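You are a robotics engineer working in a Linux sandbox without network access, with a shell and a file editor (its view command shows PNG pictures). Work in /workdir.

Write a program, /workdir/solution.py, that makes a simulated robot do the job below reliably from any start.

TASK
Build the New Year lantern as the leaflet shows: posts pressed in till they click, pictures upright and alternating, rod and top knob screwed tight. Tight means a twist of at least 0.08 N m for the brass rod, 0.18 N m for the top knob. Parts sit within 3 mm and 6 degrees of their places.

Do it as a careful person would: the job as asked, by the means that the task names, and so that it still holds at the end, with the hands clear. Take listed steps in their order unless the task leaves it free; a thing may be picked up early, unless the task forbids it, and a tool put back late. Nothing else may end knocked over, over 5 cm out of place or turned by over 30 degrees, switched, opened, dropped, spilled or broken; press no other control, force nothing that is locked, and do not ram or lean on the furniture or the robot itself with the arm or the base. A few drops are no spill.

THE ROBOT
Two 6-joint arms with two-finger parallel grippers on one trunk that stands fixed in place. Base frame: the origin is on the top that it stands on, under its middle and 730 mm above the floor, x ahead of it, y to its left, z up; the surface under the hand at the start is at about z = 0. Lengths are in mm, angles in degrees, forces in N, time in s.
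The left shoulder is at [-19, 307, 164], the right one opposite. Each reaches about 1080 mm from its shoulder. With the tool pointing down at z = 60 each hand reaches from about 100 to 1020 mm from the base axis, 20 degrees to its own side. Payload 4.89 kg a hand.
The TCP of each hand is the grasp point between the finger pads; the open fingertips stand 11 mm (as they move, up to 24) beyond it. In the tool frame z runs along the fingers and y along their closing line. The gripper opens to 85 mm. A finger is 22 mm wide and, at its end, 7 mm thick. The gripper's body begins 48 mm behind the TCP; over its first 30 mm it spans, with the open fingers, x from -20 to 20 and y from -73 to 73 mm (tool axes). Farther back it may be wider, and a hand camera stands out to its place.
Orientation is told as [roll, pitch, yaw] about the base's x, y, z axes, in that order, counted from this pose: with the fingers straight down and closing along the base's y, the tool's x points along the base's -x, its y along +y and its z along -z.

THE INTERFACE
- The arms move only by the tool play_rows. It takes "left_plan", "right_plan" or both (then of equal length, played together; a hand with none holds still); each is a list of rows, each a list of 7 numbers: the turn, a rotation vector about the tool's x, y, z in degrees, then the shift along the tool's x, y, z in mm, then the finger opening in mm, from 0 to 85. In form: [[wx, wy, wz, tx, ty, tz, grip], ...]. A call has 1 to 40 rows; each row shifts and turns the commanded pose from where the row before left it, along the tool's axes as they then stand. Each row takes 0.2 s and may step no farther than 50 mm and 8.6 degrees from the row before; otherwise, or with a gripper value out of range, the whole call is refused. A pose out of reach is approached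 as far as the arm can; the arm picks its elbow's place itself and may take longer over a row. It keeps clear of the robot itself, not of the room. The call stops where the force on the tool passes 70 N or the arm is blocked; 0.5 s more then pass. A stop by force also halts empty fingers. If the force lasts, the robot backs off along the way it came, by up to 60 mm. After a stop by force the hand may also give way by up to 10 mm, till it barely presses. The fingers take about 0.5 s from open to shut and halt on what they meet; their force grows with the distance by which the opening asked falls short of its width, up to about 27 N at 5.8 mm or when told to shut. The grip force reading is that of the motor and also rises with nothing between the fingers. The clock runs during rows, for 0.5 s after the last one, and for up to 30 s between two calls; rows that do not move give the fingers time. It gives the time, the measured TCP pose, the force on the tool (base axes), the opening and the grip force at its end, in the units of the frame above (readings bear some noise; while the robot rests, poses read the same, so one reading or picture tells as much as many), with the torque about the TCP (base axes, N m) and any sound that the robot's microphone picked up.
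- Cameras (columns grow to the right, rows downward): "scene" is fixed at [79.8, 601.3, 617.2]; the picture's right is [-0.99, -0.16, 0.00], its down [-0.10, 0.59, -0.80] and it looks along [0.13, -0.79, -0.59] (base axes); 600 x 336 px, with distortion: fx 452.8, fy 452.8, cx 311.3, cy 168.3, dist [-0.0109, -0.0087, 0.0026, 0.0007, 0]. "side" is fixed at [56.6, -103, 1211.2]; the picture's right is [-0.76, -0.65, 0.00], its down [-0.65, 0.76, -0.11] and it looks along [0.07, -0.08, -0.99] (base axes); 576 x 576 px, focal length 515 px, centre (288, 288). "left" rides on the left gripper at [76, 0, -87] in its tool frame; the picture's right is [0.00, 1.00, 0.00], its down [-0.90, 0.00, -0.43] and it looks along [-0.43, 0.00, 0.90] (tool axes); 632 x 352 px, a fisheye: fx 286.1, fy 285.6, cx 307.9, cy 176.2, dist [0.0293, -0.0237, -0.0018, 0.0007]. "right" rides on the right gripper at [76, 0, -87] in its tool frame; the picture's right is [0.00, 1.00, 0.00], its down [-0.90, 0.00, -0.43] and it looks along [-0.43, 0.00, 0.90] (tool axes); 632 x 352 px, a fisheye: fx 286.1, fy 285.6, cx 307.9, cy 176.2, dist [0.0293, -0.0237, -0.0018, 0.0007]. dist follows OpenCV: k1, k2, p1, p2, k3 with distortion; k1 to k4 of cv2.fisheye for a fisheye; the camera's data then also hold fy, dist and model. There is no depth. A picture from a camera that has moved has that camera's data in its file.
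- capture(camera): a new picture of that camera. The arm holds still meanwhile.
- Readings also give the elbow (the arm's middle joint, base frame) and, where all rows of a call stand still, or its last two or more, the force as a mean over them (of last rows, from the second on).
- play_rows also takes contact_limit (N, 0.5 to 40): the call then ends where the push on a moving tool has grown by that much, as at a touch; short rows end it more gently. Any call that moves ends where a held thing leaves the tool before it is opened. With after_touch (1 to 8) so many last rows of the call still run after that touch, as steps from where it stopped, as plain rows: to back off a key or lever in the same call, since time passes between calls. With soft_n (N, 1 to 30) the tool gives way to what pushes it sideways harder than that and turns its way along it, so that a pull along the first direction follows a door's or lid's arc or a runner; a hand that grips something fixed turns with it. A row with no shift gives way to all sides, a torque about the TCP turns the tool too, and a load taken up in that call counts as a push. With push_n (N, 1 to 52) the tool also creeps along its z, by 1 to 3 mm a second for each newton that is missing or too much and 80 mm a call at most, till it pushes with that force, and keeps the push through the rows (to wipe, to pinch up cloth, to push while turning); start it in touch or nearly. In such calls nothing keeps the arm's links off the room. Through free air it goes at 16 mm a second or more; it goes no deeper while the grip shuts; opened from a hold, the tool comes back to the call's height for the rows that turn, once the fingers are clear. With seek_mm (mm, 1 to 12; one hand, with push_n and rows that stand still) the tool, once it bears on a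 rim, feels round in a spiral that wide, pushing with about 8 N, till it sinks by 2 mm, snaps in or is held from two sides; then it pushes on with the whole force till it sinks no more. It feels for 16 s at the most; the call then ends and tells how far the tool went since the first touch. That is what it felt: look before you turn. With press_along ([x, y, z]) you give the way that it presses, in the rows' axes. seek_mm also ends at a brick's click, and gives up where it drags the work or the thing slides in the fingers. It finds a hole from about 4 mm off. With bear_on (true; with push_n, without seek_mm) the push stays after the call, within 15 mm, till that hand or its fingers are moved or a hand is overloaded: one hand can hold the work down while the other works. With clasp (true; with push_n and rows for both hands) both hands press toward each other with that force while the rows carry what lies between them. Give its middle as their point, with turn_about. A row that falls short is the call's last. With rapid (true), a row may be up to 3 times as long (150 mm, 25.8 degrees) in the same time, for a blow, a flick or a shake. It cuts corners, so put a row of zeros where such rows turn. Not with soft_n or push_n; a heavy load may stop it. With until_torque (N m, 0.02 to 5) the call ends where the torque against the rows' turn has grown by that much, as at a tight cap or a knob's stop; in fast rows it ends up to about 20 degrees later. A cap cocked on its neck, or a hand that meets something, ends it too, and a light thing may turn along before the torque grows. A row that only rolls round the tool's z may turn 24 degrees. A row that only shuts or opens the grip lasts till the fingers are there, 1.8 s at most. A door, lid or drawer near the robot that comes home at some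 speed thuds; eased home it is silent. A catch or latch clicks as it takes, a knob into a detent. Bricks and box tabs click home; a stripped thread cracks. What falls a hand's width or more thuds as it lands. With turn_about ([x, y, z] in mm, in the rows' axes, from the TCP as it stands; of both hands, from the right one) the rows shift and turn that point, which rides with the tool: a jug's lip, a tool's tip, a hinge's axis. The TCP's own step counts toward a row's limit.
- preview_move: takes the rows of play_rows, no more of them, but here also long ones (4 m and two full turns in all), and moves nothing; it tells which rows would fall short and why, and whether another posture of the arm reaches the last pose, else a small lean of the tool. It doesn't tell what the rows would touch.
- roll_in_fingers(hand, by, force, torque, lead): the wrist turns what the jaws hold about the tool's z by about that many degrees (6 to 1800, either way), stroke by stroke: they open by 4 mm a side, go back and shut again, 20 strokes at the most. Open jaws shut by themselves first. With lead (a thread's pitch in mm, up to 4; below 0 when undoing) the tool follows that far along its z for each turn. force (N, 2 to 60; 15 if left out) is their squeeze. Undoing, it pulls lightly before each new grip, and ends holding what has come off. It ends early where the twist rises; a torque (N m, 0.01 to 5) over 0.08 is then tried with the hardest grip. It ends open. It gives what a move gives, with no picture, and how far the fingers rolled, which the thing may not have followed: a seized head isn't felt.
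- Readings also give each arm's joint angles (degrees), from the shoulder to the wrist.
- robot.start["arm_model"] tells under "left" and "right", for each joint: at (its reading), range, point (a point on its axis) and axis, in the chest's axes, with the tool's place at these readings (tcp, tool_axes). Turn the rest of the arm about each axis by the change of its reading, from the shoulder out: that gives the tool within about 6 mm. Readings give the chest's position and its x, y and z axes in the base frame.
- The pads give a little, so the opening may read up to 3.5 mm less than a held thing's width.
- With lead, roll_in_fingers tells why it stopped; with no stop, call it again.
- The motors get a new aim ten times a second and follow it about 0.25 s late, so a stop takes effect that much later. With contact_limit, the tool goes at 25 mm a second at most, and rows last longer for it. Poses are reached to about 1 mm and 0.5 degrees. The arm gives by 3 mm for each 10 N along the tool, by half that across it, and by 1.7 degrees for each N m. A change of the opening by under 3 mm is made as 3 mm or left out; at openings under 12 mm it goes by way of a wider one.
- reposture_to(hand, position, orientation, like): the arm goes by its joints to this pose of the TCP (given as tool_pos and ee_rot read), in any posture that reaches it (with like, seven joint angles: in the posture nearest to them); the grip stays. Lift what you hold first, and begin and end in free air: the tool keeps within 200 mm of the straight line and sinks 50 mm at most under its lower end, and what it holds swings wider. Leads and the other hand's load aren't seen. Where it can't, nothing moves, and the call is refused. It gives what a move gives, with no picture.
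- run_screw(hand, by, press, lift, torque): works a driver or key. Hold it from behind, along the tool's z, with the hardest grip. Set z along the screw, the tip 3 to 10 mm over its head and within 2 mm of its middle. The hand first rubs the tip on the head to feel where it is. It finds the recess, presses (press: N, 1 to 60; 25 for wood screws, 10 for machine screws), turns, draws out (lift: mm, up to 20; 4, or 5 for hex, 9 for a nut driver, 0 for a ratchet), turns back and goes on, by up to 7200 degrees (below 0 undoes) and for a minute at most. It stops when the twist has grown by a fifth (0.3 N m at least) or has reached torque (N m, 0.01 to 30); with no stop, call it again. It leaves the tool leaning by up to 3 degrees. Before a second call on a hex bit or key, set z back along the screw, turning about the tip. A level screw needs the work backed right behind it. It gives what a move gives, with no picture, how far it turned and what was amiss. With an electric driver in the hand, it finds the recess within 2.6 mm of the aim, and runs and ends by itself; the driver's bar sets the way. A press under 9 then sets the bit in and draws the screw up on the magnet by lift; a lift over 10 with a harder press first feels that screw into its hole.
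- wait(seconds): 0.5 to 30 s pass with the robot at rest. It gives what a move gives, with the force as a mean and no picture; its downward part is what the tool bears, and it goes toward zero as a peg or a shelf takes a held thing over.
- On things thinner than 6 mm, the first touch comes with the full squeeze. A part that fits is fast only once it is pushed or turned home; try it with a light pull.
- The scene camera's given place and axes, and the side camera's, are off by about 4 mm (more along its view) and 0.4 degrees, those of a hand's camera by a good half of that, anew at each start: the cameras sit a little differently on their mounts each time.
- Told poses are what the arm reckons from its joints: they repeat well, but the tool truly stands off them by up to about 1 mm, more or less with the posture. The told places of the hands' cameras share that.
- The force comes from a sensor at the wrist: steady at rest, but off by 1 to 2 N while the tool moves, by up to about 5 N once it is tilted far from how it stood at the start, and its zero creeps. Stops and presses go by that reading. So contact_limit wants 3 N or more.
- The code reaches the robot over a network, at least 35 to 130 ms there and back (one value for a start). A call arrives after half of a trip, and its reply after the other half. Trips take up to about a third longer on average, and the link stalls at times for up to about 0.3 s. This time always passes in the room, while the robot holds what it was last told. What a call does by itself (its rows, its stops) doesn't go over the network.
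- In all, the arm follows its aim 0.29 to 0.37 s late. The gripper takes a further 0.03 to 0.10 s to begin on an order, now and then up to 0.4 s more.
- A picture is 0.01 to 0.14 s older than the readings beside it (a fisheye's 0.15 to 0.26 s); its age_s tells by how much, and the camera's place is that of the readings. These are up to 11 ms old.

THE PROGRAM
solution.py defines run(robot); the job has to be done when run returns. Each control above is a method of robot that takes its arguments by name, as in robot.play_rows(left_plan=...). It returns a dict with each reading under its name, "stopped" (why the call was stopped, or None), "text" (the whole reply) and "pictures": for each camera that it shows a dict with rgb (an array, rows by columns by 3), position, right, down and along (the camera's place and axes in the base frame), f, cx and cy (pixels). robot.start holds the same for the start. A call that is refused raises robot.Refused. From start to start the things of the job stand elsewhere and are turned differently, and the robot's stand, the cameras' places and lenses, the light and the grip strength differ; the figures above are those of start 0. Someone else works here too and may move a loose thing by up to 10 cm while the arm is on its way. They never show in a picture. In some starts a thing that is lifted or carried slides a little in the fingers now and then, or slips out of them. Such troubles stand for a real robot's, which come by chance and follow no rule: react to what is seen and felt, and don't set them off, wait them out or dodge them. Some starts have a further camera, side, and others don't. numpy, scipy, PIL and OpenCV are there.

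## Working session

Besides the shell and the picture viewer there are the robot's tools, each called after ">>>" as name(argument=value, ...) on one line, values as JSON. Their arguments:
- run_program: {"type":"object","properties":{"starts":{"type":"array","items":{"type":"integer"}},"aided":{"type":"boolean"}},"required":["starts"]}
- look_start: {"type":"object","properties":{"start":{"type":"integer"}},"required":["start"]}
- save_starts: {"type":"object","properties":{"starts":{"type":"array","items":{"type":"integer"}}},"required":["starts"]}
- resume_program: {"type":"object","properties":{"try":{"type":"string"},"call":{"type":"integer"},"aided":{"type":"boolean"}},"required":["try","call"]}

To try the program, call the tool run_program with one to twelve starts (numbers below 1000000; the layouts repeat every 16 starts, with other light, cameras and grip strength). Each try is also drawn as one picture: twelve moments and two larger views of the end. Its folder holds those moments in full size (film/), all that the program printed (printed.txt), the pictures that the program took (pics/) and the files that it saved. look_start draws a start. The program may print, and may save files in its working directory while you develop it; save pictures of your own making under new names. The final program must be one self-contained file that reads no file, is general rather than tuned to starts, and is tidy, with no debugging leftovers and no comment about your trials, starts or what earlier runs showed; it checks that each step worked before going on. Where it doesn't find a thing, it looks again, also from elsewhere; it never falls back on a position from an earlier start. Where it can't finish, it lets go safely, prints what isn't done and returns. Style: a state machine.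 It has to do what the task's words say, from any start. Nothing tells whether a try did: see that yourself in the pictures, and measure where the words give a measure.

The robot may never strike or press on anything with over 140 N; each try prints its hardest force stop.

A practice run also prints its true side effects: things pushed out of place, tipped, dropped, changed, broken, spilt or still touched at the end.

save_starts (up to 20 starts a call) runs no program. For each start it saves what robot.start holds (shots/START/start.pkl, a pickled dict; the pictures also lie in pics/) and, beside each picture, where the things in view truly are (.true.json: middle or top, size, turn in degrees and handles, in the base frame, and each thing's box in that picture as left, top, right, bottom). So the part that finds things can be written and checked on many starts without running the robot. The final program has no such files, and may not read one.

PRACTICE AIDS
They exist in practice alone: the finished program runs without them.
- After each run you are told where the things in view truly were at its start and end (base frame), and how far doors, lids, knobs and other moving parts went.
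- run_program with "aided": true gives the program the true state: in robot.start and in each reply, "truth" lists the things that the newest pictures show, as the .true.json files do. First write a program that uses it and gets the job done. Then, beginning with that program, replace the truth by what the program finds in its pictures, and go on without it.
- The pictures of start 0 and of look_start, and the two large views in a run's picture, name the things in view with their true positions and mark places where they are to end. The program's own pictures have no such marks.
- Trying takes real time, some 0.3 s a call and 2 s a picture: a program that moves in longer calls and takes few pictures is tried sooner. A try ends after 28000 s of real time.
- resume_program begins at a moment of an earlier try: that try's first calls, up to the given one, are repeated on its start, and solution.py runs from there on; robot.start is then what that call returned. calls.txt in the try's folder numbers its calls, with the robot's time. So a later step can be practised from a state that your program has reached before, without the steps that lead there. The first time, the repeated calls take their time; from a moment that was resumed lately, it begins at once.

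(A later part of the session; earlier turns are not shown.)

```bash
cd /workdir && wc -l src/*.py && cat src/a_core.py src/b_world.py
```

```text
   212 src/a_core.py
   300 src/b_world.py
   273 src/c_view.py
   188 src/d_parts.py
   153 src/e_find.py
   273 src/f_eye.py
   206 src/g_plan.py
   161 src/h_hand.py
   381 src/k_job.py
  2147 total
"""Builds the New Year lantern with the right arm, guided by its hand camera.

Lengths are in mm, angles in degrees, forces in N; places are in the robot's base frame.
"""
import collections
import functools
import heapq
import itertools
import math

import cv2
import numpy as np
from scipy import ndimage
from scipy.spatial.transform import Rotation

# ---------------------------------------------------------------- small geometry

UP = np.array([0.0, 0.0, 1.0])
TOOL_DOWN = np.diag([-1.0, 1.0, -1.0])
MIRROR = np.diag([1.0, -1.0, 1.0])


def vec(*values):
    return np.hstack(values).astype(float)


def norm(v):
    return float(np.linalg.norm(v))


def unit(v):
    return v / (np.linalg.norm(v, axis=-1, keepdims=True) + 1e-12)


def wrap(angle, period=360.0):
    return (angle + period / 2) % period - period / 2


def heading(angle):
    return vec(math.cos(math.radians(angle)), math.sin(math.radians(angle)), 0)


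def bearing(v):
    return math.degrees(math.atan2(v[1], v[0]))


def turn(rotvec):
    return Rotation.from_rotvec(rotvec, degrees=True).as_matrix()


def rotvec_of(matrix):
    return Rotation.from_matrix(matrix).as_rotvec(degrees=True)


def yawed(angle):
    return turn(UP * angle)


def tool_axes(yaw, lean=0.0):
    """Tool axes: the camera sits on the side opposite to yaw; a positive lean lowers it, a negative one raises it."""
    return yawed(yaw) @ turn([0, -lean, 0]) @ TOOL_DOWN


class Pose:
    """A rigid placement: position p and axes R."""

    def __init__(self, p=(0, 0, 0), R=np.eye(3)):
        self.p, self.R = np.array(p, float), np.array(R, float)

    def __matmul__(self, other):
        return Pose(self.p + self.R @ other.p, self.R @ other.R)

    def __call__(self, points):
        return np.asarray(points, float) @ self.R.T + self.p

    def __add__(self, shift):
        return Pose(self.p + shift, self.R)

    def __sub__(self, shift):
        return Pose(self.p - shift, self.R)

    def inverse(self):
        return Pose(-self.R.T @ self.p, self.R.T)

    def towards(self, other, share):
        return Pose(self.p + share * (other.p - self.p), self.R @ turn(share * rotvec_of(self.R.T @ other.R)))

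    def gap_to(self, other):
        return norm(other.p - self.p), norm(rotvec_of(self.R.T @ other.R))

    @property
    def yaw(self):
        return bearing(self.R[:, 0])

    @property
    def tilt(self):
        return math.degrees(math.acos(np.clip(self.R[2, 2], -1, 1)))


def flat(xy, yaw=0.0, z=0.0):
    return Pose(vec(xy[:2], z), yawed(yaw))


class Trouble(Exception):
    """A step did not work; the state machine decides whether to try again."""


class Missing(Trouble):
    """A thing is not where it was thought to be, and has to be searched for."""

    def __init__(self, thing, how="is not where it was"):
        super().__init__(f"the {thing.kind.name} {how}")
        self.thing = thing


# ---------------------------------------------------------------- the arm's shape

ARM_BASE = vec(60, -420, 164)
SHOULDER_OUT, FOREARM_IN, WRIST_OUT = 138.0, 131.0, 127.0
UPPER_ARM, FOREARM, WRIST_LINK, HAND = 425.0, 392.0, 100.0, 242.0
SIDE_OFFSET = SHOULDER_OUT - FOREARM_IN + WRIST_OUT
JOINT_LOW = vec(-165, -90, 0, 8, -60, 28, -171)
JOINT_HIGH = vec(165, 100, 0, 156, 265, 143, 171)
SHOULDER_RADIUS = 84.0
SHOULDER_SWEEP = SHOULDER_OUT + SHOULDER_RADIUS


def chain(q):
    """Shoulder, elbow (both ends) and wrist points of the right arm, and its tool pose."""
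    swing, lift, _, bend, nod, sway, roll = np.radians(q)
    ahead = vec(math.cos(swing), math.sin(swing), 0)
    left = vec(-ahead[1], ahead[0], 0)
    along = lambda angle: math.sin(angle) * ahead + math.cos(angle) * UP
    shoulder = ARM_BASE + SHOULDER_OUT * left
    elbow = shoulder + UPPER_ARM * along(lift)
    inner_elbow = elbow - FOREARM_IN * left
    wrist1 = inner_elbow + FOREARM * along(lift + bend)
    wrist2 = wrist1 + WRIST_OUT * left
    link = along(lift + bend - nod + math.pi / 2)
    wrist3 = wrist2 + WRIST_LINK * link
    z = left * math.cos(sway) - along(lift + bend - nod) * math.sin(sway)
    x = -link * math.cos(roll) - np.cross(z, link) * math.sin(roll)
    tool = Pose(wrist3 + HAND * z, np.stack([x, np.cross(z, x), z], 1))
    return (shoulder, elbow, inner_elbow, wrist1, wrist2, wrist3), tool


def tool_at(q):
    return chain(q)[1]


def joints_for(tool):
    """The right arm's joint angles, elbow up and facing its work, or None where it can't reach."""
    z = tool.R[:, 2]
    wrist = tool.p - HAND * z - ARM_BASE
    out = math.hypot(wrist[0], wrist[1])
    if out < SIDE_OFFSET + 15:
        return None
    swing = bearing(wrist) - math.degrees(math.asin(SIDE_OFFSET / out))
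    ahead, left = heading(swing), heading(swing + 90)
    link = unit(np.cross(z, left))
    reach, rise = (wrist - WRIST_LINK * link) @ ahead, (wrist - WRIST_LINK * link)[2]
    cosine = (reach ** 2 + rise ** 2 - UPPER_ARM ** 2 - FOREARM ** 2) / (2 * UPPER_ARM * FOREARM)
    if abs(cosine) > 1:
        return None
    bend = math.acos(cosine)
    lift = math.atan2(reach, rise) - math.atan2(FOREARM * math.sin(bend), UPPER_ARM + FOREARM * cosine)
    nod = lift + bend - math.atan2(-link[2], link @ ahead)
    sway = math.acos(np.clip(z @ left, -1, 1))
    roll = math.atan2(tool.R[:, 0] @ np.cross(link, z), -tool.R[:, 0] @ link)
    q = vec(wrap(swing), np.degrees([lift, 0, bend, nod, sway, roll]))
    return q if np.all(q >= JOINT_LOW) and np.all(q <= JOINT_HIGH) else None


def fingertip(opening):
    """How far the fingertips stand beyond the TCP."""
    return 11 + 57 * (math.sqrt(1 - ((opening / 2 - 5) / 57) ** 2) - 0.753)


def beads(a, b, radius, count):
    return np.c_[np.linspace(a, b, count), np.linspace(*np.broadcast_to(radius, 2), count)]


HAND_BODY = np.array([[0, -10, -68, 20], [0, 10, -68, 20], [0, -24, -88, 20], [0, 24, -88, 20], [0, 0, -120, 42],
                      [82, 0, -101, 24], [55, 0, -115, 13], [-44, -7, -96, 16], [-44, 7, -96, 16],
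                      [-44, 0, -111, 21], [0, 0, -160, 48], [0, 0, -195, 52]], float)


def hand_balls(opening):
    """Balls (x, y, z, radius) that cover the gripper and its camera, in the tool frame."""
    tip, half = fingertip(opening), opening / 2
    parts = [HAND_BODY]
    for side, edge in itertools.product((-1, 1), (-1, 1)):
        crank = vec(6 * edge, side * (56 + opening / 7), -62 - opening * 0.29)
        parts.append(beads((5 * edge, side * (half + 6), tip - 6), (5 * edge, side * (half + 6), tip - 33), 6, 4))
        parts.append(beads((11 * edge, side * (half + 7), tip - 45), (11 * edge, side * 13, -80), 8, 4))
        parts.append(beads((6 * edge, side * (half + 24), tip - 47), crank, 9, 4))
    return np.vstack(parts)


def arm_balls(points):
    shoulder, elbow, inner_elbow, wrist1, wrist2, wrist3 = points
    return np.vstack([beads(ARM_BASE, shoulder, SHOULDER_RADIUS, 5), beads(shoulder, elbow, SHOULDER_RADIUS, 9)[1:],
                      beads(inner_elbow, wrist1, (78, 62), 8), beads(wrist1, wrist2, 62, 4)[1:],
                      beads(wrist2, wrist3, 62, 3)[1:]])


def placed(pose, balls):
    return np.c_[pose(balls[:, :3]), balls[:, 3]]


def ball_gap(a, b):
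    return float((np.linalg.norm(a[:, None, :3] - b[None, :, :3], axis=2) - a[:, 3:] - b[:, 3]).min())


# ---------------------------------------------------------------- what is in the way

def solid(xy, top, radius=0.0, half=(0.0, 0.0), yaw=0.0, bottom=-50.0):
    """An upright solid whose footprint is a box with rounded corners."""
    return np.array([[xy[0], xy[1], *heading(yaw)[:2], half[0], half[1], radius, bottom, top]], float)


def solid_gaps(balls, solids):
    """Distance from each ball to each solid."""
    dx, dy = balls[:, :1] - solids[:, 0], balls[:, 1:2] - solids[:, 1]
    u = np.abs(dx * solids[:, 2] + dy * solids[:, 3]) - solids[:, 4]
    v = np.abs(dy * solids[:, 2] - dx * solids[:, 3]) - solids[:, 5]
    side = np.hypot(np.maximum(u, 0), np.maximum(v, 0)) + np.minimum(np.maximum(u, v), 0) - solids[:, 6]
    height = np.maximum(solids[:, 7] - balls[:, 2:3], balls[:, 2:3] - solids[:, 8])
    outside = np.hypot(np.maximum(side, 0), np.maximum(height, 0))
    return outside + np.minimum(np.maximum(side, height), 0) - balls[:, 3:]


def cover(points, eye, solids, grown):
    """For each point, the share of its way to the eye that lies behind solids."""
    cos, sin, radius = solids[:, 2], solids[:, 3], solids[:, 6] + grown
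    x, y, way = points[:, :1] - solids[:, 0], points[:, 1:2] - solids[:, 1], (eye - points + 1e-7).T[:, :, None]
    square, lead = way[0] ** 2 + way[1] ** 2, x * way[0] + y * way[1]
    root = lead ** 2 - square * (x ** 2 + y ** 2 - (np.hypot(solids[:, 4], solids[:, 5]) + radius) ** 2)
    enter, leave = ((-lead + sign * np.sqrt(np.maximum(root, 0))) / square for sign in (-1, 1))
    for at, by, half in ((x * cos + y * sin, way[0] * cos + way[1] * sin, solids[:, 4] + radius),
                         (y * cos - x * sin, way[1] * cos - way[0] * sin, solids[:, 5] + radius),
                         (points[:, 2:] - solids[:, 7:].mean(1), way[2], np.ptp(solids[:, 7:], axis=1) / 2 + grown)):
        enter = np.maximum(enter, -at / by - half / np.abs(by))
        leave = np.minimum(leave, -at / by + half / np.abs(by))
    return np.where((leave > np.maximum(enter, 0)) & (enter < 1), leave, 0).max(1, initial=0)


def hidden(points, eye, solids, grown=-0.15):
    return cover(points, eye, solids, grown) > 0


MAST = np.vstack([beads((0, 0, 30), (0, 0, 60), 62, 2), beads((-80, 0, 90), (50, 0, 90), 45, 4),
                  beads((0, 0, 100), (-190, 0, 1100), 45, 22)])
PEDESTAL = beads(ARM_BASE - 150 * UP, ARM_BASE, SHOULDER_RADIUS, 4)
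WRIST_GUARD = np.array([[0, 0, -242, 77], [0, 0, -190, 75], [0, 0, -140, 57], [82, 0, -101, 28]], float)
NO_BALLS, NO_SOLIDS = np.zeros((0, 4)), np.zeros((0, 9))
WALL = solid((1260, 0), 2000, half=(500, 3000))
SHOULDER_SPARE = 10.0  # the shoulder keeps to its circle, so it needs this much less room than the links
UNSEEN_TABLE = solid((400, -400), 280, half=(600, 1200))


class World:
    """The job's things, whatever else stands on the table, and the robot's parts that keep still."""

    def __init__(self):
        self.things = []
        self.clutter = UNSEEN_TABLE
        self.fixed = MAST

    def group(self, thing):
        """A thing and all that it holds."""
        return [thing] + [rider for other in self.things if other.holder is thing for rider in self.group(other)]

    def known(self, ignore=()):
        return np.vstack([NO_SOLIDS] + [thing.solids() for thing in self.things if thing.pose and thing not in ignore])

    def solids(self, ignore=()):
        return np.vstack([WALL, self.clutter, self.known(ignore)])

    def swing_range(self, swing, ignore=()):
        """How far the shoulder can swing to either side of this angle before it comes near a thing."""
        angles = np.arange(JOINT_LOW[0], JOINT_HIGH[0] + 1)
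        balls = np.array([vec(ARM_BASE + SHOULDER_OUT * heading(angle + 90), SHOULDER_RADIUS) for angle in angles])
        gaps = solid_gaps(balls, self.known(ignore)).min(1, initial=100) + SHOULDER_SPARE
        barred = angles[gaps < min(TRAVEL_ROOM[1], np.interp(swing, angles, gaps) - 1.5)]
        return barred[barred < swing].max(initial=-180), barred[barred > swing].min(initial=180)

    def room(self, opening, load=NO_BALLS, ignore=()):
        """A function of the joint angles that gives three gaps: the hand's, the arm's, and the robot's to itself."""
        hand, solids = hand_balls(opening), self.solids(ignore)
        body = hand[:len(HAND_BODY)]
        guard = np.vstack([WRIST_GUARD, body[:-2], hand[len(HAND_BODY)::3], load])
        carried = np.vstack([hand, load])

        def gaps(q):
            if q is None:
                return np.full(3, -math.inf)
            points, tool = chain(q)
            arm, front, low = arm_balls(points), placed(tool, guard), placed(tool, body)
            near = solids[solid_gaps(vec(tool((0, 0, -60)), 290)[None], solids)[0] < 0]
            ahead = placed(tool, carried)
            return vec(solid_gaps(ahead, near).min(initial=60), (solid_gaps(arm, solids).min(1) + SHOULDER_SPARE * (np.arange(len(arm)) < 6)).min(),
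                       min(ball_gap(np.vstack([arm, front]), self.fixed) + 5,
                           ball_gap(front, np.vstack([PEDESTAL, arm[:13]])) + 2,
                           (arm[:, 2] - arm[:, 3]).min(), (low[:, 2] - low[:, 3]).min(),
                           8 * (ahead[:, 2] - ahead[:, 3]).min() + 20))

        return gaps

    def room_holding(self, thing, seat, opening):
        """The same while the hand holds a thing, if any, at this seat in the tool frame."""
        if thing is None:
            return self.room(opening)
        group, into_hand = self.group(thing), seat @ thing.pose.inverse()
        load = np.vstack([(into_hand @ member.pose)(member.kind.skin) for member in group])
        return self.room(opening, np.c_[load, np.ones(len(load))], group)


# ---------------------------------------------------------------- moving the arms

ROW_MM, ROW_DEG = 45.0, 8.0
TRAVEL_ROOM = vec(22, 11, 4)


def eased(count):
    """Shares from 0 to 1 whose first and last steps are shorter than those in between."""
    steps = np.minimum(1.0, np.minimum(np.arange(count) + 1, count - np.arange(count)) / 3)
    return np.cumsum(steps) / steps.sum()


def joint_steps(a, b, mm, degrees):
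    """How many even steps keep the tool's steps from joints a to b within these sizes."""
    poses = [tool_at(a + (b - a) * s) for s in np.linspace(0, 1, 9)]
    gaps = np.array([p.gap_to(n) for p, n in zip(poses, poses[1:])]).max(0) * 8
    return max(1, math.ceil(max(gaps[0] / mm, gaps[1] / degrees)))


def rising(q, by, along=UP):
    """Joint waypoints that take the tool straight on by so much."""
    return [joints_for(tool_at(q) + step * along) for step in np.linspace(0, by, math.ceil(by / 70) + 1)[1:]]


def find_route(start, goal, room, tries=400):
    """Joint waypoints from start to goal that leave room, or None. Less room will do near the two ends."""
    ends = [(tool_at(q).p, room(q) - 1) for q in (start, goal)]
    draw = np.random.default_rng(1)

    def free(q, growth):
        place = tool_at(q).p
        need = np.min([TRAVEL_ROOM] + [gaps + growth * max(0, norm(place - p) - 25) for p, gaps in ends], 0)
        return np.all(room(q) >= need)

    def clear(a, b, growth):
        shares = np.linspace(0, 1, joint_steps(a, b, 16, 4) + 1)[1:]
        return all(free(a + (b - a) * s, growth) for s in draw.permutation(shares))

    tall = lambda q: vec(q[0], -5, 0, 80, 75, 90, q[6])
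    level = ends[1][0][2] - ends[0][0][2]
    options = [[]] + [rising(start, by + max(level, 0)) + rising(goal, by + max(-level, 0))[::-1]
                      for by in (0, 40, 90, 150, 220, 300)]
    options += [rising(start, out) + [tall(start), tall(goal)] + rising(goal, back)[::-1]
                for out, back in itertools.product((150, 60, 0), repeat=2)]
    for growth in (vec(0.12, 0, 0), 0.0):
        for via in options:
            if all(q is not None for q in via):
                legs = [(a, b) for a, b in zip([start] + via, via + [goal]) if np.abs(a - b).max() > 0.02]
                if all(clear(a, b, growth) for a, b in legs):
                    return [b for _, b in legs]
    return explore(start, goal, functools.partial(clear, growth=0.0), draw, tries)


def explore(start, goal, clear, draw, tries):
    """Grows a tree of short clear legs from both ends till they meet, then cuts the corners."""
    trees = [[[start]], [[goal]]]
    nearest = lambda tree, q: min(tree, key=lambda path: norm(path[-1] - q))
    for attempt in range(tries):
        mine, other = trees[attempt % 2], trees[1 - attempt % 2]
        aim = draw.uniform(JOINT_LOW, JOINT_HIGH) * 0.6 + 0.4 * (start + goal) / 2
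        path = nearest(mine, aim)
        q = path[-1] + unit(aim - path[-1]) * draw.uniform(8, 40)
        if joints_for(tool_at(q)) is None or norm(joints_for(tool_at(q)) - q) > 1 or not clear(path[-1], q):
            continue
        mine.append(path + [q])
        if clear(q, nearest(other, q)[-1]):
            whole = (mine[-1] + nearest(other, q)[::-1])[::1 - 2 * (attempt % 2)]
            kept = [0]
            while kept[-1] < len(whole) - 1:
                kept.append(next(k for k in range(len(whole) - 1, kept[-1], -1)
                                 if k == kept[-1] + 1 or clear(whole[kept[-1]], whole[k])))
            return [whole[k] for k in kept[1:]]
    return None


def read_tool(reply, hand):
    axes = Rotation.from_euler("xyz", reply[hand + "_ee_rot"], degrees=True).as_matrix()
    return Pose(reply[hand + "_tool_pos"], axes @ TOOL_DOWN)


def mirrored(pose):
    return Pose(MIRROR @ pose.p, MIRROR @ pose.R @ MIRROR)


def left_arm_balls(q):
    points, tool = chain(q)
    return np.vstack([PEDESTAL, arm_balls(points), placed(tool, hand_balls(85)[::2])]) * (1, -1, 1, 1)


class Arm:
    """Drives the right arm along paths that are checked against the world."""

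    def __init__(self, robot, world):
        self.robot, self.world = robot, world
        self.reply = robot.start
        self.aim = self.tool
        self.opening = min(self.gap, 85.0)
        self.held, self.grip, self.least_gap = None, None, 0.0
        self.snapped = False

    @property
    def tool(self):
        return read_tool(self.reply, "right")

    pose = tool

    @property
    def joints(self):
        return vec(self.reply["right_joint angles"])

    @property
    def gap(self):
        return float(self.reply["right_finger_gap"])

    @property
    def force(self):
        return vec(self.reply["right_contact_force"])

    def room(self):
        return self.world.room_holding(self.held, self.held and self.held.seat, max(self.opening, self.gap))

    def reposture(self, hand, q):
        """Moves either arm by its joints, through free air."""
        tool = mirrored(tool_at(q)) if hand == "left" else tool_at(q)
        angles = Rotation.from_matrix(tool.R @ TOOL_DOWN).as_euler("xyz", degrees=True)
        self.reply = self.robot.reposture_to(hand=hand, position=tool.p.tolist(), orientation=angles.tolist(),
                                             like=q.tolist())
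        self.aim = self.tool if hand == "right" else self.aim

    def rows_through(self, poses):
        rows, last = [], self.aim
        for pose in poses:
            step = last.inverse() @ pose
            rows.append([*map(float, rotvec_of(step.R)), *map(float, step.p), float(self.opening)])
            last = pose
        return rows

    def play(self, poses, **options):
        """Plays rows through these poses; tells whether the tool got to the last one."""
        for first in range(0, len(poses), 40):
            part = poses[first:first + 40]
            self.reply = self.robot.play_rows(right_plan=self.rows_through(part), **options)
            self.snapped |= "heard: snap" in self.reply["text"]
            note("play", self)
            if self.held and self.gap < self.least_gap:
                thing, self.held, self.aim = self.held, None, self.tool
                thing.put(thing.pose - thing.points[:, 2].min() * UP)
                raise Missing(thing, "slipped out of the fingers")
            off, twisted = self.tool.gap_to(part[-1])
            arrived = not self.reply["stopped"] and off < 2.5 + 0.02 * self.aim.gap_to(part[-1])[0] and twisted < 2
            self.aim = part[-1].towards(self.tool, 0.3) if arrived and "push_n" not in options else self.tool
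            if not arrived:
                return False
        return True

    def line(self, goal, mm=ROW_MM, degrees=ROW_DEG, **options):
        off, twisted = self.aim.gap_to(goal)
        count = max(1, math.ceil(max(off / mm, twisted / degrees)))
        return self.play([self.aim.towards(goal, s) for s in eased(count + 2 * (count > 1))], **options)

    def shift(self, by, mm=ROW_MM, **options):
        return self.line(self.aim + by, mm, **options)

    def ease(self, goal):
        """Goes to a near pose slowly, and no farther than to a touch."""
        if not self.line(goal, 5, 2, contact_limit=7):
            raise Trouble("something is in the way")

    def settle(self, goal, within=0.4):
        """Goes to a near pose, and again till the reading agrees with it sideways."""
        self.ease(goal)
        for attempt in range(3):
            if norm((self.tool.p - goal.p)[:2]) < within * (1 + attempt / 2):
                return
            self.play([goal + 1.5 * UP, goal])

    def set_fingers(self, opening):
        self.opening = float(np.clip(opening, 0, 85))
        self.play([self.aim] * 2)

    def follow(self, waypoints):
        poses = []
        for a, b in zip([self.joints] + waypoints, waypoints):
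            count = joint_steps(a, b, ROW_MM - 4, ROW_DEG - 0.6)
            poses += [tool_at(a + (b - a) * s) for s in eased(count + 2 * (count > 1))]
        return self.play(poses)

    def travel(self, goal):
        q = joints_for(goal)
        waypoints = None if q is None else find_route(self.joints, q, self.room())
        if waypoints is None:
            raise Trouble("no clear way for the arm")
        if not self.follow(waypoints):
            raise Trouble("the arm did not get through")
```

```bash
cd /workdir && cat src/c_view.py src/d_parts.py
```

```text
# ---------------------------------------------------------------- pictures and outlines

CAMERA_MOUNT = Pose((76, 0, -87), Rotation.from_matrix([[0, -0.903, -0.43], [1, 0, 0], [0, -0.43, 0.903]]).as_matrix())


COLOURS = ("wood", "red", "dark", "gold", "green", "white", "cream")


def ramp(value, none, full):
    return np.clip((value - none) / (full - none), 0, 1)


def colour_shares(rgb, usable):
    """How much each pixel looks like each of the job's colours, judged against the table's wood."""
    logs = np.log(cv2.GaussianBlur(rgb.astype(np.float32), (0, 0), 0.7) + 6)
    hues = np.dstack([logs[..., 0] - logs[..., 1], logs[..., 1] - logs[..., 2], logs[..., 1]])
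    wood, pool = vec(0.15, 0.27, 4.9), hues[::3, ::3][usable[::3, ::3] > 0]
    for window in (1.0, 0.6, 0.6):
        alike = pool[np.all(np.abs(pool - wood) < (0.11 * window, 0.14 * window, 0.8), 1)]
        wood = np.median(alike, 0) if len(alike) > 200 else wood
    red, yellow, light = np.moveaxis(hues - wood.astype(np.float32), 2, 0)
    tint = red - 0.4 * yellow
    scarlet = ramp(tint, 0.2, 0.35) * ramp(light + red, -0.6, -0.35)
    gold = ramp(yellow - 0.9 * np.maximum(red, 0), 0.2, 0.4)
    return np.dstack([
        ramp(np.abs(tint), 0.09, 0.05) * ramp(yellow, -0.14, -0.09) * ramp(yellow, 0.3, 0.2) * ramp(light, -1.4, -1.1),
        scarlet, ramp(tint, 0.06, 0.14) * ramp(light + red, -0.1, -0.35) * (1 - scarlet) * (1 - gold), gold,
        ramp(red, -0.18, -0.3) * ramp(yellow, -0.25, -0.15),
        ramp(yellow, -0.07, -0.12) * ramp(np.abs(red + 0.08), 0.14, 0.09) * ramp(light, -0.6, -0.3),
        ramp(tint, -0.02, -0.045) * ramp(red, -0.25, -0.18) * ramp(yellow, -0.15, -0.1) * ramp(yellow, 0.4, 0.3)])


class View:
    """A hand camera's picture, which maps between points and pixels."""

    def __init__(self, picture, tool, opening=85.0, mount=CAMERA_MOUNT):
        self.rgb = np.asarray(picture["rgb"])
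        self.focal = vec(picture["f"], picture.get("fy", picture["f"]))
        self.centre = vec(picture["cx"], picture["cy"])
        self.bend = vec(picture["dist"])
        self.tool = tool
        self.camera = tool @ mount
        self.tones = cv2.GaussianBlur(np.sqrt(self.rgb.astype(np.float32) / 255), (0, 0), 0.6)
        rows, columns = np.indices(self.rgb.shape[:2])
        self.open = (np.hypot(columns - self.centre[0], rows - self.centre[1]) < 1.07 * self.focal[0]).astype(np.uint8)
        self.open[:3] = self.open[-3:] = self.open[:, :3] = self.open[:, -3:] = 0
        self.hide(placed(tool, np.vstack([HAND_BODY[:2], hand_balls(opening)[len(HAND_BODY):]])), 3)

    def colours(self):
        return colour_shares(self.rgb, self.open).astype(np.float32)

    def hide(self, balls, margin=0.0):
        """Marks the pixels that these balls cover as telling nothing."""
        local = (balls[:, :3] - self.camera.p) @ self.camera.R
        away = np.linalg.norm(local, axis=1)
        for pixel, size, ahead in zip(self.pixels(balls[:, :3]), (balls[:, 3] + margin) / away, local[:, 2] / away):
            if size < 1 and ahead > 0.17:
                cv2.circle(self.open, tuple(int(round(c)) for c in pixel),
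                           int(1.08 * self.focal[0] * math.asin(size)) + 1, 0, -1)

    def distortion(self, angle):
        return 1 + np.polyval(vec(self.bend[::-1], 0), angle ** 2)

    def pixels(self, points, camera=None):
        camera = camera or self.camera
        local = (np.asarray(points, float) - camera.p) @ camera.R
        out = np.hypot(local[..., 0], local[..., 1]) + 1e-9
        angle = np.minimum(np.arctan2(out, local[..., 2]), 1.4)
        return local[..., :2] * (angle * self.distortion(angle) / out)[..., None] * self.focal + self.centre

    def rays(self, pixels):
        offset = (np.asarray(pixels, float) - self.centre) / self.focal
        bent = np.hypot(offset[..., 0], offset[..., 1]) + 1e-9
        angle = bent
        for _ in range(8):
            angle = bent / self.distortion(np.minimum(angle, 1.4))
        local = np.concatenate([offset * (np.sin(angle) / bent)[..., None], np.cos(angle)[..., None]], -1)
        return local @ self.camera.R.T

    def on_level(self, pixels, z):
        rays = self.rays(pixels)
        return self.camera.p + rays * ((z - self.camera.p[2]) / rays[..., 2])[..., None]

    def shows(self, pixels):
        return sample(self.open, pixels, cv2.INTER_NEAREST) > 0


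def sample(image, pixels, method=cv2.INTER_LINEAR):
    """The image's values at any array of pixels; zero outside it."""
    spots = np.asarray(pixels, np.float32).reshape(-1, 2)
    padded = np.resize(spots, (len(spots) // 1024 + 1, 1024, 2))
    values = cv2.remap(image, padded, None, method).reshape(-1, *image.shape[2:])
    return values[:len(spots)].reshape(*np.shape(pixels)[:-1], *image.shape[2:])


# An outline has a row for each sample of an edge: its point, its tangent, the direction across it, and
# 1 where the picture gets lighter in that direction, -1 where darker, 0 where it may do either.

def segment(a, b, across, lighter=0, spacing=3.0):
    a, b = vec(a), vec(b)
    count = max(2, round(norm(b - a) / spacing))
    points = a + (b - a) * (np.arange(count)[:, None] + 0.5) / count
    return np.c_[points, np.tile(vec(unit(b - a), across, lighter), (count, 1))]


def circle(radius, z, lighter=0, centre=(0, 0), count=24):
    out = np.array([heading(360 * k / count) for k in range(count)])
    return np.c_[vec(centre[:2], z) + radius * out, np.cross(UP, out), out, np.full(count, lighter)]


def rectangle(half_x, half_y, z, lighter=0, spacing=3.0):
    return np.vstack([segment((-half_x, s * half_y, z), (half_x, s * half_y, z), (0, s, 0), lighter, spacing)
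                      for s in (-1, 1)] +
                     [segment((s * half_x, -half_y * 0.7, z), (s * half_x, half_y * 0.7, z), (s, 0, 0), lighter, spacing)
                      for s in (-1, 1)])


def moved(pose, outline):
    return np.c_[pose(outline[:, :3]), outline[:, 3:6] @ pose.R.T, outline[:, 6:9] @ pose.R.T, outline[:, 9]]


def sixfold(outline):
    return np.vstack([moved(flat((0, 0), 60 * k), outline) for k in range(6)])


def hexagon(radius, z, lighter=0, spacing=5.0):
    return sixfold(segment(radius * heading(0) + z * UP, radius * heading(60) + z * UP, heading(30), lighter, spacing))


def flanks(eye, radius, low, high, centre=(0, 0), lighter=0, spacing=4.0):
    """The two lines along which an upright cylinder's side turns away from the eye."""
    towards = vec(eye[:2], 0) - vec(centre[:2], 0)
    spread = math.degrees(math.acos(min(1.0, radius / (norm(towards) + 1e-9))))
    outs = [heading(bearing(towards) + s * spread) for s in (-1, 1)]
    return np.vstack([segment(vec(centre[:2], low) + radius * out, vec(centre[:2], high) + radius * out, out,
                              lighter, spacing) for out in outs])


def facing(outline, eye, sign=1):
    """The samples whose outward direction points to the eye's side, or with sign -1 away from it."""
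    return outline[sign * np.sum((eye - outline[:, :3]) * outline[:, 6:9], 1) > 0]


def in_picture(view, outline):
    """Pixels and unit normals of an outline that is given in the base frame."""
    pixels = view.pixels(outline[:, :3])
    along = unit(view.pixels(outline[:, :3] + 0.2 * outline[:, 3:6]) - pixels)
    normals = np.c_[-along[:, 1], along[:, 0]]
    outward = np.sum(normals * (view.pixels(outline[:, :3] + 0.2 * outline[:, 6:9]) - pixels), 1)
    return pixels, normals * np.where(outward < 0, -1, 1)[:, None]


EDGE_FLOOR, EDGE_FULL = 0.02, 0.09
EDGE_ERROR, INDEPENDENT_EDGES = 0.35, 16


def edge_profiles(view, outline, reach):
    """For each sample, how strong an edge lies at each half pixel along its normal."""
    pixels, normals = in_picture(view, outline)
    offsets = np.arange(-2 * reach - 2, 2 * reach + 3) / 2
    spots = pixels[:, None] + offsets[:, None] * normals[:, None]
    sideways = np.c_[normals[:, 1], -normals[:, 0]][:, None]
    tones = sum(sample(view.tones, spots + s * sideways) for s in (-1.2, 0, 1.2)) / 3
    change = tones[:, 4:] - tones[:, :-4]
    strength = np.linalg.norm(change, axis=2)
    strength[(change @ vec(0.5, 0.3, 0.2)) * outline[:, 9:] < 0] = 0
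    seen = view.shows(spots)
    strength[~(seen[:, 4:] & seen[:, :-4])] = 0
    return pixels, normals, offsets[2:-2], strength


def find_edges(view, outline, reach):
    """The nearest clear edge to each sample: its pixel, the normal there, a weight and the offset."""
    pixels, normals, offsets, strength = edge_profiles(view, outline, reach)
    before, middle, after = strength[:, :-2], strength[:, 1:-1], strength[:, 2:]
    peaks = (middle >= before) & (middle > after) & (middle > EDGE_FLOOR) & (before > 0) & (after > 0)
    merit = peaks * np.sqrt(middle) * np.exp(-0.7 * (offsets[1:-1] / reach) ** 2)
    rows, best = np.arange(len(pixels)), merit.argmax(1)
    a, b, c = before[rows, best], middle[rows, best], after[rows, best]
    offset = offsets[1:-1][best] + 0.25 * (a - c) / np.minimum(a - 2 * b + c, -1e-6)
    weight = (merit[rows, best] > 0) * np.minimum(1, b / EDGE_FULL)
    offset = np.where(weight > 0, offset, 0)
    return pixels + offset[:, None] * normals, normals, weight, offset


def nudged(pose, change):
    """The pose shifted and turned along its own axes."""
    return pose @ Pose(change[:3], turn(change[3:]))


def in_sight(view, points, blockers):
    return view.shows(view.pixels(points)) & ~hidden(points, view.camera.p, blockers, 1.0)


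def fit_outline(views, shape, pose, slack, blockers=NO_SOLIDS, reaches=(4, 3, 2, 2), mount_slack=None):
    """Fits a shape's pose to the edges in the views.

    shape(eye) gives the outline seen from eye, in the thing's own frame; slack says how far each of the pose's
    six values may stray. With mount_slack the camera's mount is fitted too. Gives the pose, the share of
    the visible outline that lies on edges, and the mount.
    """
    mount = views[0].tool.inverse() @ views[0].camera
    scale = vec(slack, np.zeros(6) if mount_slack is None else mount_slack)
    free = np.flatnonzero(scale)

    def unpack(values):
        change = np.zeros(12)
        change[free] = values * scale[free]
        return nudged(pose, change[:6]), nudged(mount, change[6:])

    def match(values, reach):
        thing, camera = unpack(values)
        found = []
        for view in views:
            view.camera = view.camera if mount_slack is None else view.tool @ camera
            outline = shape(thing.inverse()(view.camera.p))
            outline = outline[in_sight(view, thing(outline[:, :3]), blockers)]
            if len(outline):
                found.append((view, outline[:, :3], *find_edges(view, moved(thing, outline), reach)))
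        return found

    def errors(values, found):
        thing, camera = unpack(values)
        return vec(*[np.sum(normals * (view.pixels(thing(points), None if mount_slack is None else view.tool @ camera)
                                       - pixels), 1) for view, points, pixels, normals, *_ in found])

    values, unity = np.zeros(len(free)), np.eye(len(free))
    for reach in reaches if len(free) else ():
        found = match(values, reach)
        if not found:
            return pose, 0.0, mount
        trust = vec(*[weight ** 2 * min(1, INDEPENDENT_EDGES / len(weight)) for *_, weight, _ in found])
        error = errors(values, found)
        slopes = np.stack([(errors(values + 0.01 * step, found) - error) / 0.01 for step in unity], 1)
        step = np.zeros(len(free))
        for spread in reach * vec(1, 0.6, 0.4, 0.3, 0.25, 0.25):
            weighted = slopes.T * trust / (1 + ((error + slopes @ step) / spread) ** 2) / EDGE_ERROR ** 2
            step = -np.linalg.solve(weighted @ slopes + unity, weighted @ error + values)
        values = values + step
    hits = [(weight > 0.3) & (np.abs(offset) < 1.0) for *_, weight, offset in match(values, 2)]
    thing, camera = unpack(values)
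    return thing, float(vec(*hits).mean()) if sum(map(len, hits)) > 8 else 0.0, camera


def disc(reach, step=1.0):
    """Level shifts up to this long."""
    line = np.arange(-math.ceil(reach / step), math.ceil(reach / step) + 1) * step
    return np.array([(x, y, 0) for x in line for y in line if math.hypot(x, y) <= reach + 0.1], float)


def search_outline(views, shape, pose, shifts, turns=(0,), blockers=NO_SOLIDS):
    """The pose, shifted and turned about the upright by those of the given amounts that lay most of it on edges."""
    best, lengths = (-1.0, pose), np.linalg.norm(shifts, axis=1)
    for angle in turns:
        thing, score = Pose(pose.p, yawed(angle) @ pose.R), -0.06 * lengths / (lengths.max() + 5)
        for view in views:
            outline = moved(thing, shape(thing.inverse()(view.camera.p)))
            outline = outline[~hidden(outline[:, :3], view.camera.p, blockers)]
            outline = outline[::max(1, len(outline) // 200)]
            if len(outline):
                _, normals = in_picture(view, outline)
                spots = view.pixels(outline[None, :, :3] + shifts[:, None])
                change = sample(view.tones, spots + 1.5 * normals) - sample(view.tones, spots - 1.5 * normals)
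                strength = np.minimum(np.linalg.norm(change, axis=2) / (1.5 * EDGE_FULL), 1)
                strength[(change @ vec(0.5, 0.3, 0.2)) * outline[:, 9] < 0] = 0
                seen = view.shows(spots)
                score = score + (strength * seen).sum(1) / np.maximum(seen.sum(1), 0.6 * len(outline))
        if score.max() > best[0]:
            best = (float(score.max()), thing + shifts[score.argmax()])
    return best[1]


# ---------------------------------------------------------------- the parts

def lathe(*steps):
    """Solids for stacked cylinders, each given as radius, bottom and top."""
    return np.vstack([solid((0, 0), top, radius, bottom=bottom) for radius, bottom, top in steps])


def solids_at(pose, solids):
    """Solids of an upright thing, in the frame that its pose is given in."""
    out = solids.copy()
    out[:, :2] = solids[:, :2] @ pose.R[:2, :2].T + pose.p[:2]
    out[:, 2:4] = solids[:, 2:4] @ pose.R[:2, :2].T
    out[:, 7:] += pose.p[2]
    return out


def point_gaps(points, solids):
    points = np.reshape(points, (-1, 3))
    return solid_gaps(np.c_[points, np.zeros(len(points))], solids).min(1)


def footprint_gaps(points, solids, nearest=True):
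    """Level distances from the points to the solids, or to the nearest of them."""
    gaps = solid_gaps(np.c_[points[:, :2], np.zeros((len(points), 2))],
                      np.c_[solids[:, :7], np.tile((-1e3, 1e3), (len(solids), 1))])
    return gaps.min(1, initial=1e3) if nearest else gaps


def skin_of(block):
    """Points all over a solid's side."""
    x, y, cos, sin, half_x, half_y, radius, bottom, top = block
    if radius > max(half_x, half_y):
        count = max(6, round(radius / 4))
        rim = radius * np.array([heading(360 * k / count)[:2] for k in range(count)])
    else:
        corners = np.array([(-1, -1), (1, -1), (1, 1), (-1, 1)]) * (half_x + radius, half_y + radius)
        rim = np.vstack([np.linspace(a, b, math.ceil(norm(b - a) / 27), endpoint=False)
                         for a, b in zip(corners, np.roll(corners, -1, 0))])
    rim = rim @ np.array([[cos, sin], [-sin, cos]]) + (x, y)
    levels = np.linspace(bottom, top, math.ceil((top - bottom) / 30) + 1)
    return np.vstack([np.c_[rim, np.full(len(rim), z)] for z in levels])


def box_edges(half_x, half_y, bottom, top, spacing=4.0):
    uprights = [segment((sx * half_x, sy * half_y, bottom), (sx * half_x, sy * half_y, top), (sx, sy, 0), 0, spacing)
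                for sx in (-1, 1) for sy in (-1, 1)]
    return np.vstack([rectangle(half_x, half_y, z, 0, spacing) for z in (bottom, top)] + uprights)


def paint(**shares):
    return np.array([shares.get(colour, 0.0) for colour in COLOURS], np.float32)


ON_SIDE = np.array([[0.0, 0.0, -1.0], [0.0, 1.0, 0.0], [1.0, 0.0, 0.0]])
ON_FACE = ON_SIDE @ yawed(-90)


class Kind:
    """A part's shape and look. Its own frame stands upright under its middle."""

    def __init__(self, name, blocks, colour, edges, fold=0, turned=()):
        self.name, self.blocks, self.colour, self.edges = name, blocks, colour, edges
        self.fold, self.turned = fold, turned
        self.skins = [skin_of(block) for block in blocks]
        self.skin = np.vstack(self.skins)
        self.core = np.vstack([0.85 * skin + 0.15 * skin.mean(0) for skin in self.skins])
        self.height = blocks[:, 8].max()
        self.middle = self.height / 2 * UP
        self.radius = np.linalg.norm(self.skin[:, :2], axis=1).max()
        self.lying = None
        if self.height > 2 * self.radius:
            self.lying = Pose((self.height / 2, 0, blocks[0, 5] if fold else self.radius), ON_FACE if fold else ON_SIDE)

    def resting(self, pose):
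        """The exact pose of standing or lying on the table that this pose comes near to, or None."""
        middle, up = pose(self.middle), pose.R[2]
        if pose.tilt < 4:
            rest = flat(middle, pose.yaw)
        elif self.lying and (abs(up[1]) > 0.997 if self.fold else abs(up[2]) < 0.05):
            rest = flat(middle, bearing(-pose.R[:, 2])) @ self.lying
        else:
            return None
        return rest if abs(rest(self.middle)[2] - middle[2]) < 3 else None

    def outline(self, eye):
        """The edges that an eye at this place in the part's frame can see."""
        outline = np.vstack([self.edges] + [flanks(eye, *step) for step in self.turned])
        return outline[~hidden(outline[:, :3], eye, self.blocks)]


def turned_kind(name, colour, steps, *edges):
    return Kind(name, lathe(*steps), colour, np.vstack(edges), turned=[s for s in steps if s[2] - s[1] > 7])


def hexagon_solids(radius, bottom, top, inner=0.0):
    """Three boxes that fill a hexagon, or six that make a hexagonal frame."""
    apothem, within = radius * 0.866, inner * 0.866
    if not inner:
        return np.vstack([solid((0, 0), top, 0, (radius / 2, apothem), 60 * k, bottom) for k in range(3)])
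    return np.vstack([solid((apothem + within) / 2 * heading(30 + 60 * k), top, 0,
                            (radius / 2, (apothem - within) / 2), 120 + 60 * k, bottom) for k in range(6)])


def side_place(k, z=0.0):
    return flat(PANE_APOTHEM * heading(30 + 60 * k), 120 + 60 * k, z)


POST_CIRCLE, PANE_APOTHEM = 70.0, 60.6
BASE_TOP, CROWN_SEAT = 25.7, 116.0
MAHOGANY, BRASS = paint(dark=1, red=0.6, white=0.4), paint(gold=1)

BASE = Kind("base", np.vstack([hexagon_solids(94, 0, 8), hexagon_solids(88, 8, BASE_TOP), lathe((4, BASE_TOP, 37))]),
            MAHOGANY, np.vstack([sixfold(circle(4.9, BASE_TOP, 1, (POST_CIRCLE, 0), 12)), hexagon(88, BASE_TOP),
                                 sixfold(moved(side_place(0), rectangle(27, 2.8, BASE_TOP, 1, 5)))]), 6)
CROWN = Kind("crown", hexagon_solids(90, 0, 10, 50), MAHOGANY,
             np.vstack([sixfold(circle(5.7, 10, 0, (POST_CIRCLE, 0), 12)), hexagon(90, 10), hexagon(50, 10),
                        sixfold(moved(side_place(0), rectangle(27.5, 3.25, 10, 0, 5)))]), 6)
ROOF = Kind("roof", np.vstack([hexagon_solids(80, 0, 18), hexagon_solids(100, 18, 20), lathe((62, 20, 27), (38, 27, 35),
                                                                                          (16.5, 35, 56))]),
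            paint(red=1, dark=0.3), np.vstack([hexagon(100, 20), circle(16.5, 56), circle(7.8, 56, 1)]), 6)
ROD = turned_kind("rod", BRASS, [(7, 0, 155), (4, 155, 175)], circle(7, 0), circle(7, 155), circle(3.3, 175, count=12))
RING = turned_kind("light ring", paint(white=1, gold=0.6), [(29, 0, 10), (24, 10, 20)], circle(29, 0, count=40),
                   circle(29, 10, count=40), circle(23.8, 20, count=32), circle(7.8, 20, 1))
TUBE = turned_kind("shade tube", paint(gold=1, dark=0.3), [(27.5, 0, 70)], circle(27.5, 0, count=40),
                   circle(27.5, 70, count=40), circle(25, 70, count=40))
POST = turned_kind("post", paint(dark=1, red=0.6, gold=0.3), [(4.4, 0, 10), (7, 10, 101), (4, 101, 113), (2.6, 113, 117)],
                   circle(4, 0, count=12), circle(7, 10, count=16), circle(7, 101, count=16), circle(2.5, 117, count=8),
                   *[circle(7, z, count=16) for z in (18.3, 21.3, 89.3, 92.3)])
JADE = turned_kind("jade ring", paint(green=1), [(15, 0, 10)], circle(15, 0, count=32), circle(15, 10, count=32),
                   circle(4.9, 10, count=16))
KNOB = turned_kind("top knob", BRASS, [(13, 0, 16), (8.5, 16, 22), (4, 22, 28)], circle(13, 0, count=32),
                   circle(13, 16, count=32), circle(4, 28, count=16))
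PANE_EDGES = np.vstack([box_edges(26, 2, 0, 126, 6)] + [segment((x, -1, z), (x, 1, z), (x / 26, 0, 0), spacing=0.17)
                                                        for x in (-26, 26) for z in (0, 126)])
BLOSSOM = Kind("blossom pane", solid((0, 0), 126, 0, (26, 2), bottom=0), paint(red=1, dark=0.7), PANE_EDGES, 2)
BAMBOO = Kind("bamboo pane", BLOSSOM.blocks, paint(cream=1, white=0.7, green=1), PANE_EDGES, 2)
PANES = (BLOSSOM, BAMBOO)
# A pane's picture begins nearer to its top than to its bottom, so this band is only blank at the bottom end.
TELLING_BAND = np.array([(x, 0, z) for x in range(-23, 24, 1) for z in np.arange(102.5, 111, 0.7)])
RACK_SLOTS = [flat((0, y), 0, 6) for y in (90, 54, 18, -18, -54, -90)]
RACK = Kind("rack", solid((0, 0), 30, 0, (31, 105), bottom=0), paint(wood=1),
            np.vstack([box_edges(31, 105, 0, 30, 5)] +
                      [segment((x, slot.p[1] + s * 2.5, 8), (x, slot.p[1] + s * 2.5, 30), (0, s, 0), 1)
                       for slot in RACK_SLOTS for s in (-1, 1) for x in (-31, 31)]), 2)
POST_HOLES = [flat((x, y), 0, 10) for y in (60, 20, -20) for x in (-21, 21)]
ROD_HOLE = flat((0, -62), 0, 5)
STAND = Kind("stand", solid((0, 0), 20, 0, (39, 85), bottom=0), paint(wood=1), box_edges(39, 85, 0, 20, 5), 1)


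class Thing:
    """A part, or a holder of parts, and where it is thought to be."""

    def __init__(self, kind, holder=None, seat=None):
        self.kind, self.holder, self.seat = kind, holder, seat
        self.just_found = False

    @property
    def pose(self):
        """Its pose in the base frame, or None while that is unknown."""
        if self.holder is None or self.seat is None:
            return self.seat
        return self.holder.pose and self.holder.pose @ self.seat

    @property
    def points(self):
        return self.pose(self.kind.skin)

    @property
    def slack(self):
        """How far each of its pose's six values may stray: along the table if it is level, else only a little."""
        plumb = np.abs(self.pose.R[2]) > 0.99999
        slack = vec(20 * ~plumb, 15 * plumb) if plumb.any() else np.full(6, 0.7)
        return slack * vec(np.ones(5), bool(self.kind.fold))

    def put(self, pose, holder=None):
        self.holder, self.seat = holder, holder.pose.inverse() @ pose if holder else pose

    def solids(self, pose=None):
        pose = pose or self.pose
        if pose.tilt < 3:
            return solids_at(pose, self.kind.blocks)
        boxes = []
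        for points in map(pose, self.kind.skins):
            centre, size, yaw = cv2.minAreaRect(points[:, :2].astype(np.float32))
            boxes.append(solid(centre, points[:, 2].max(), 0, vec(size) / 2, yaw, points[:, 2].min()))
        return np.vstack(boxes)
```

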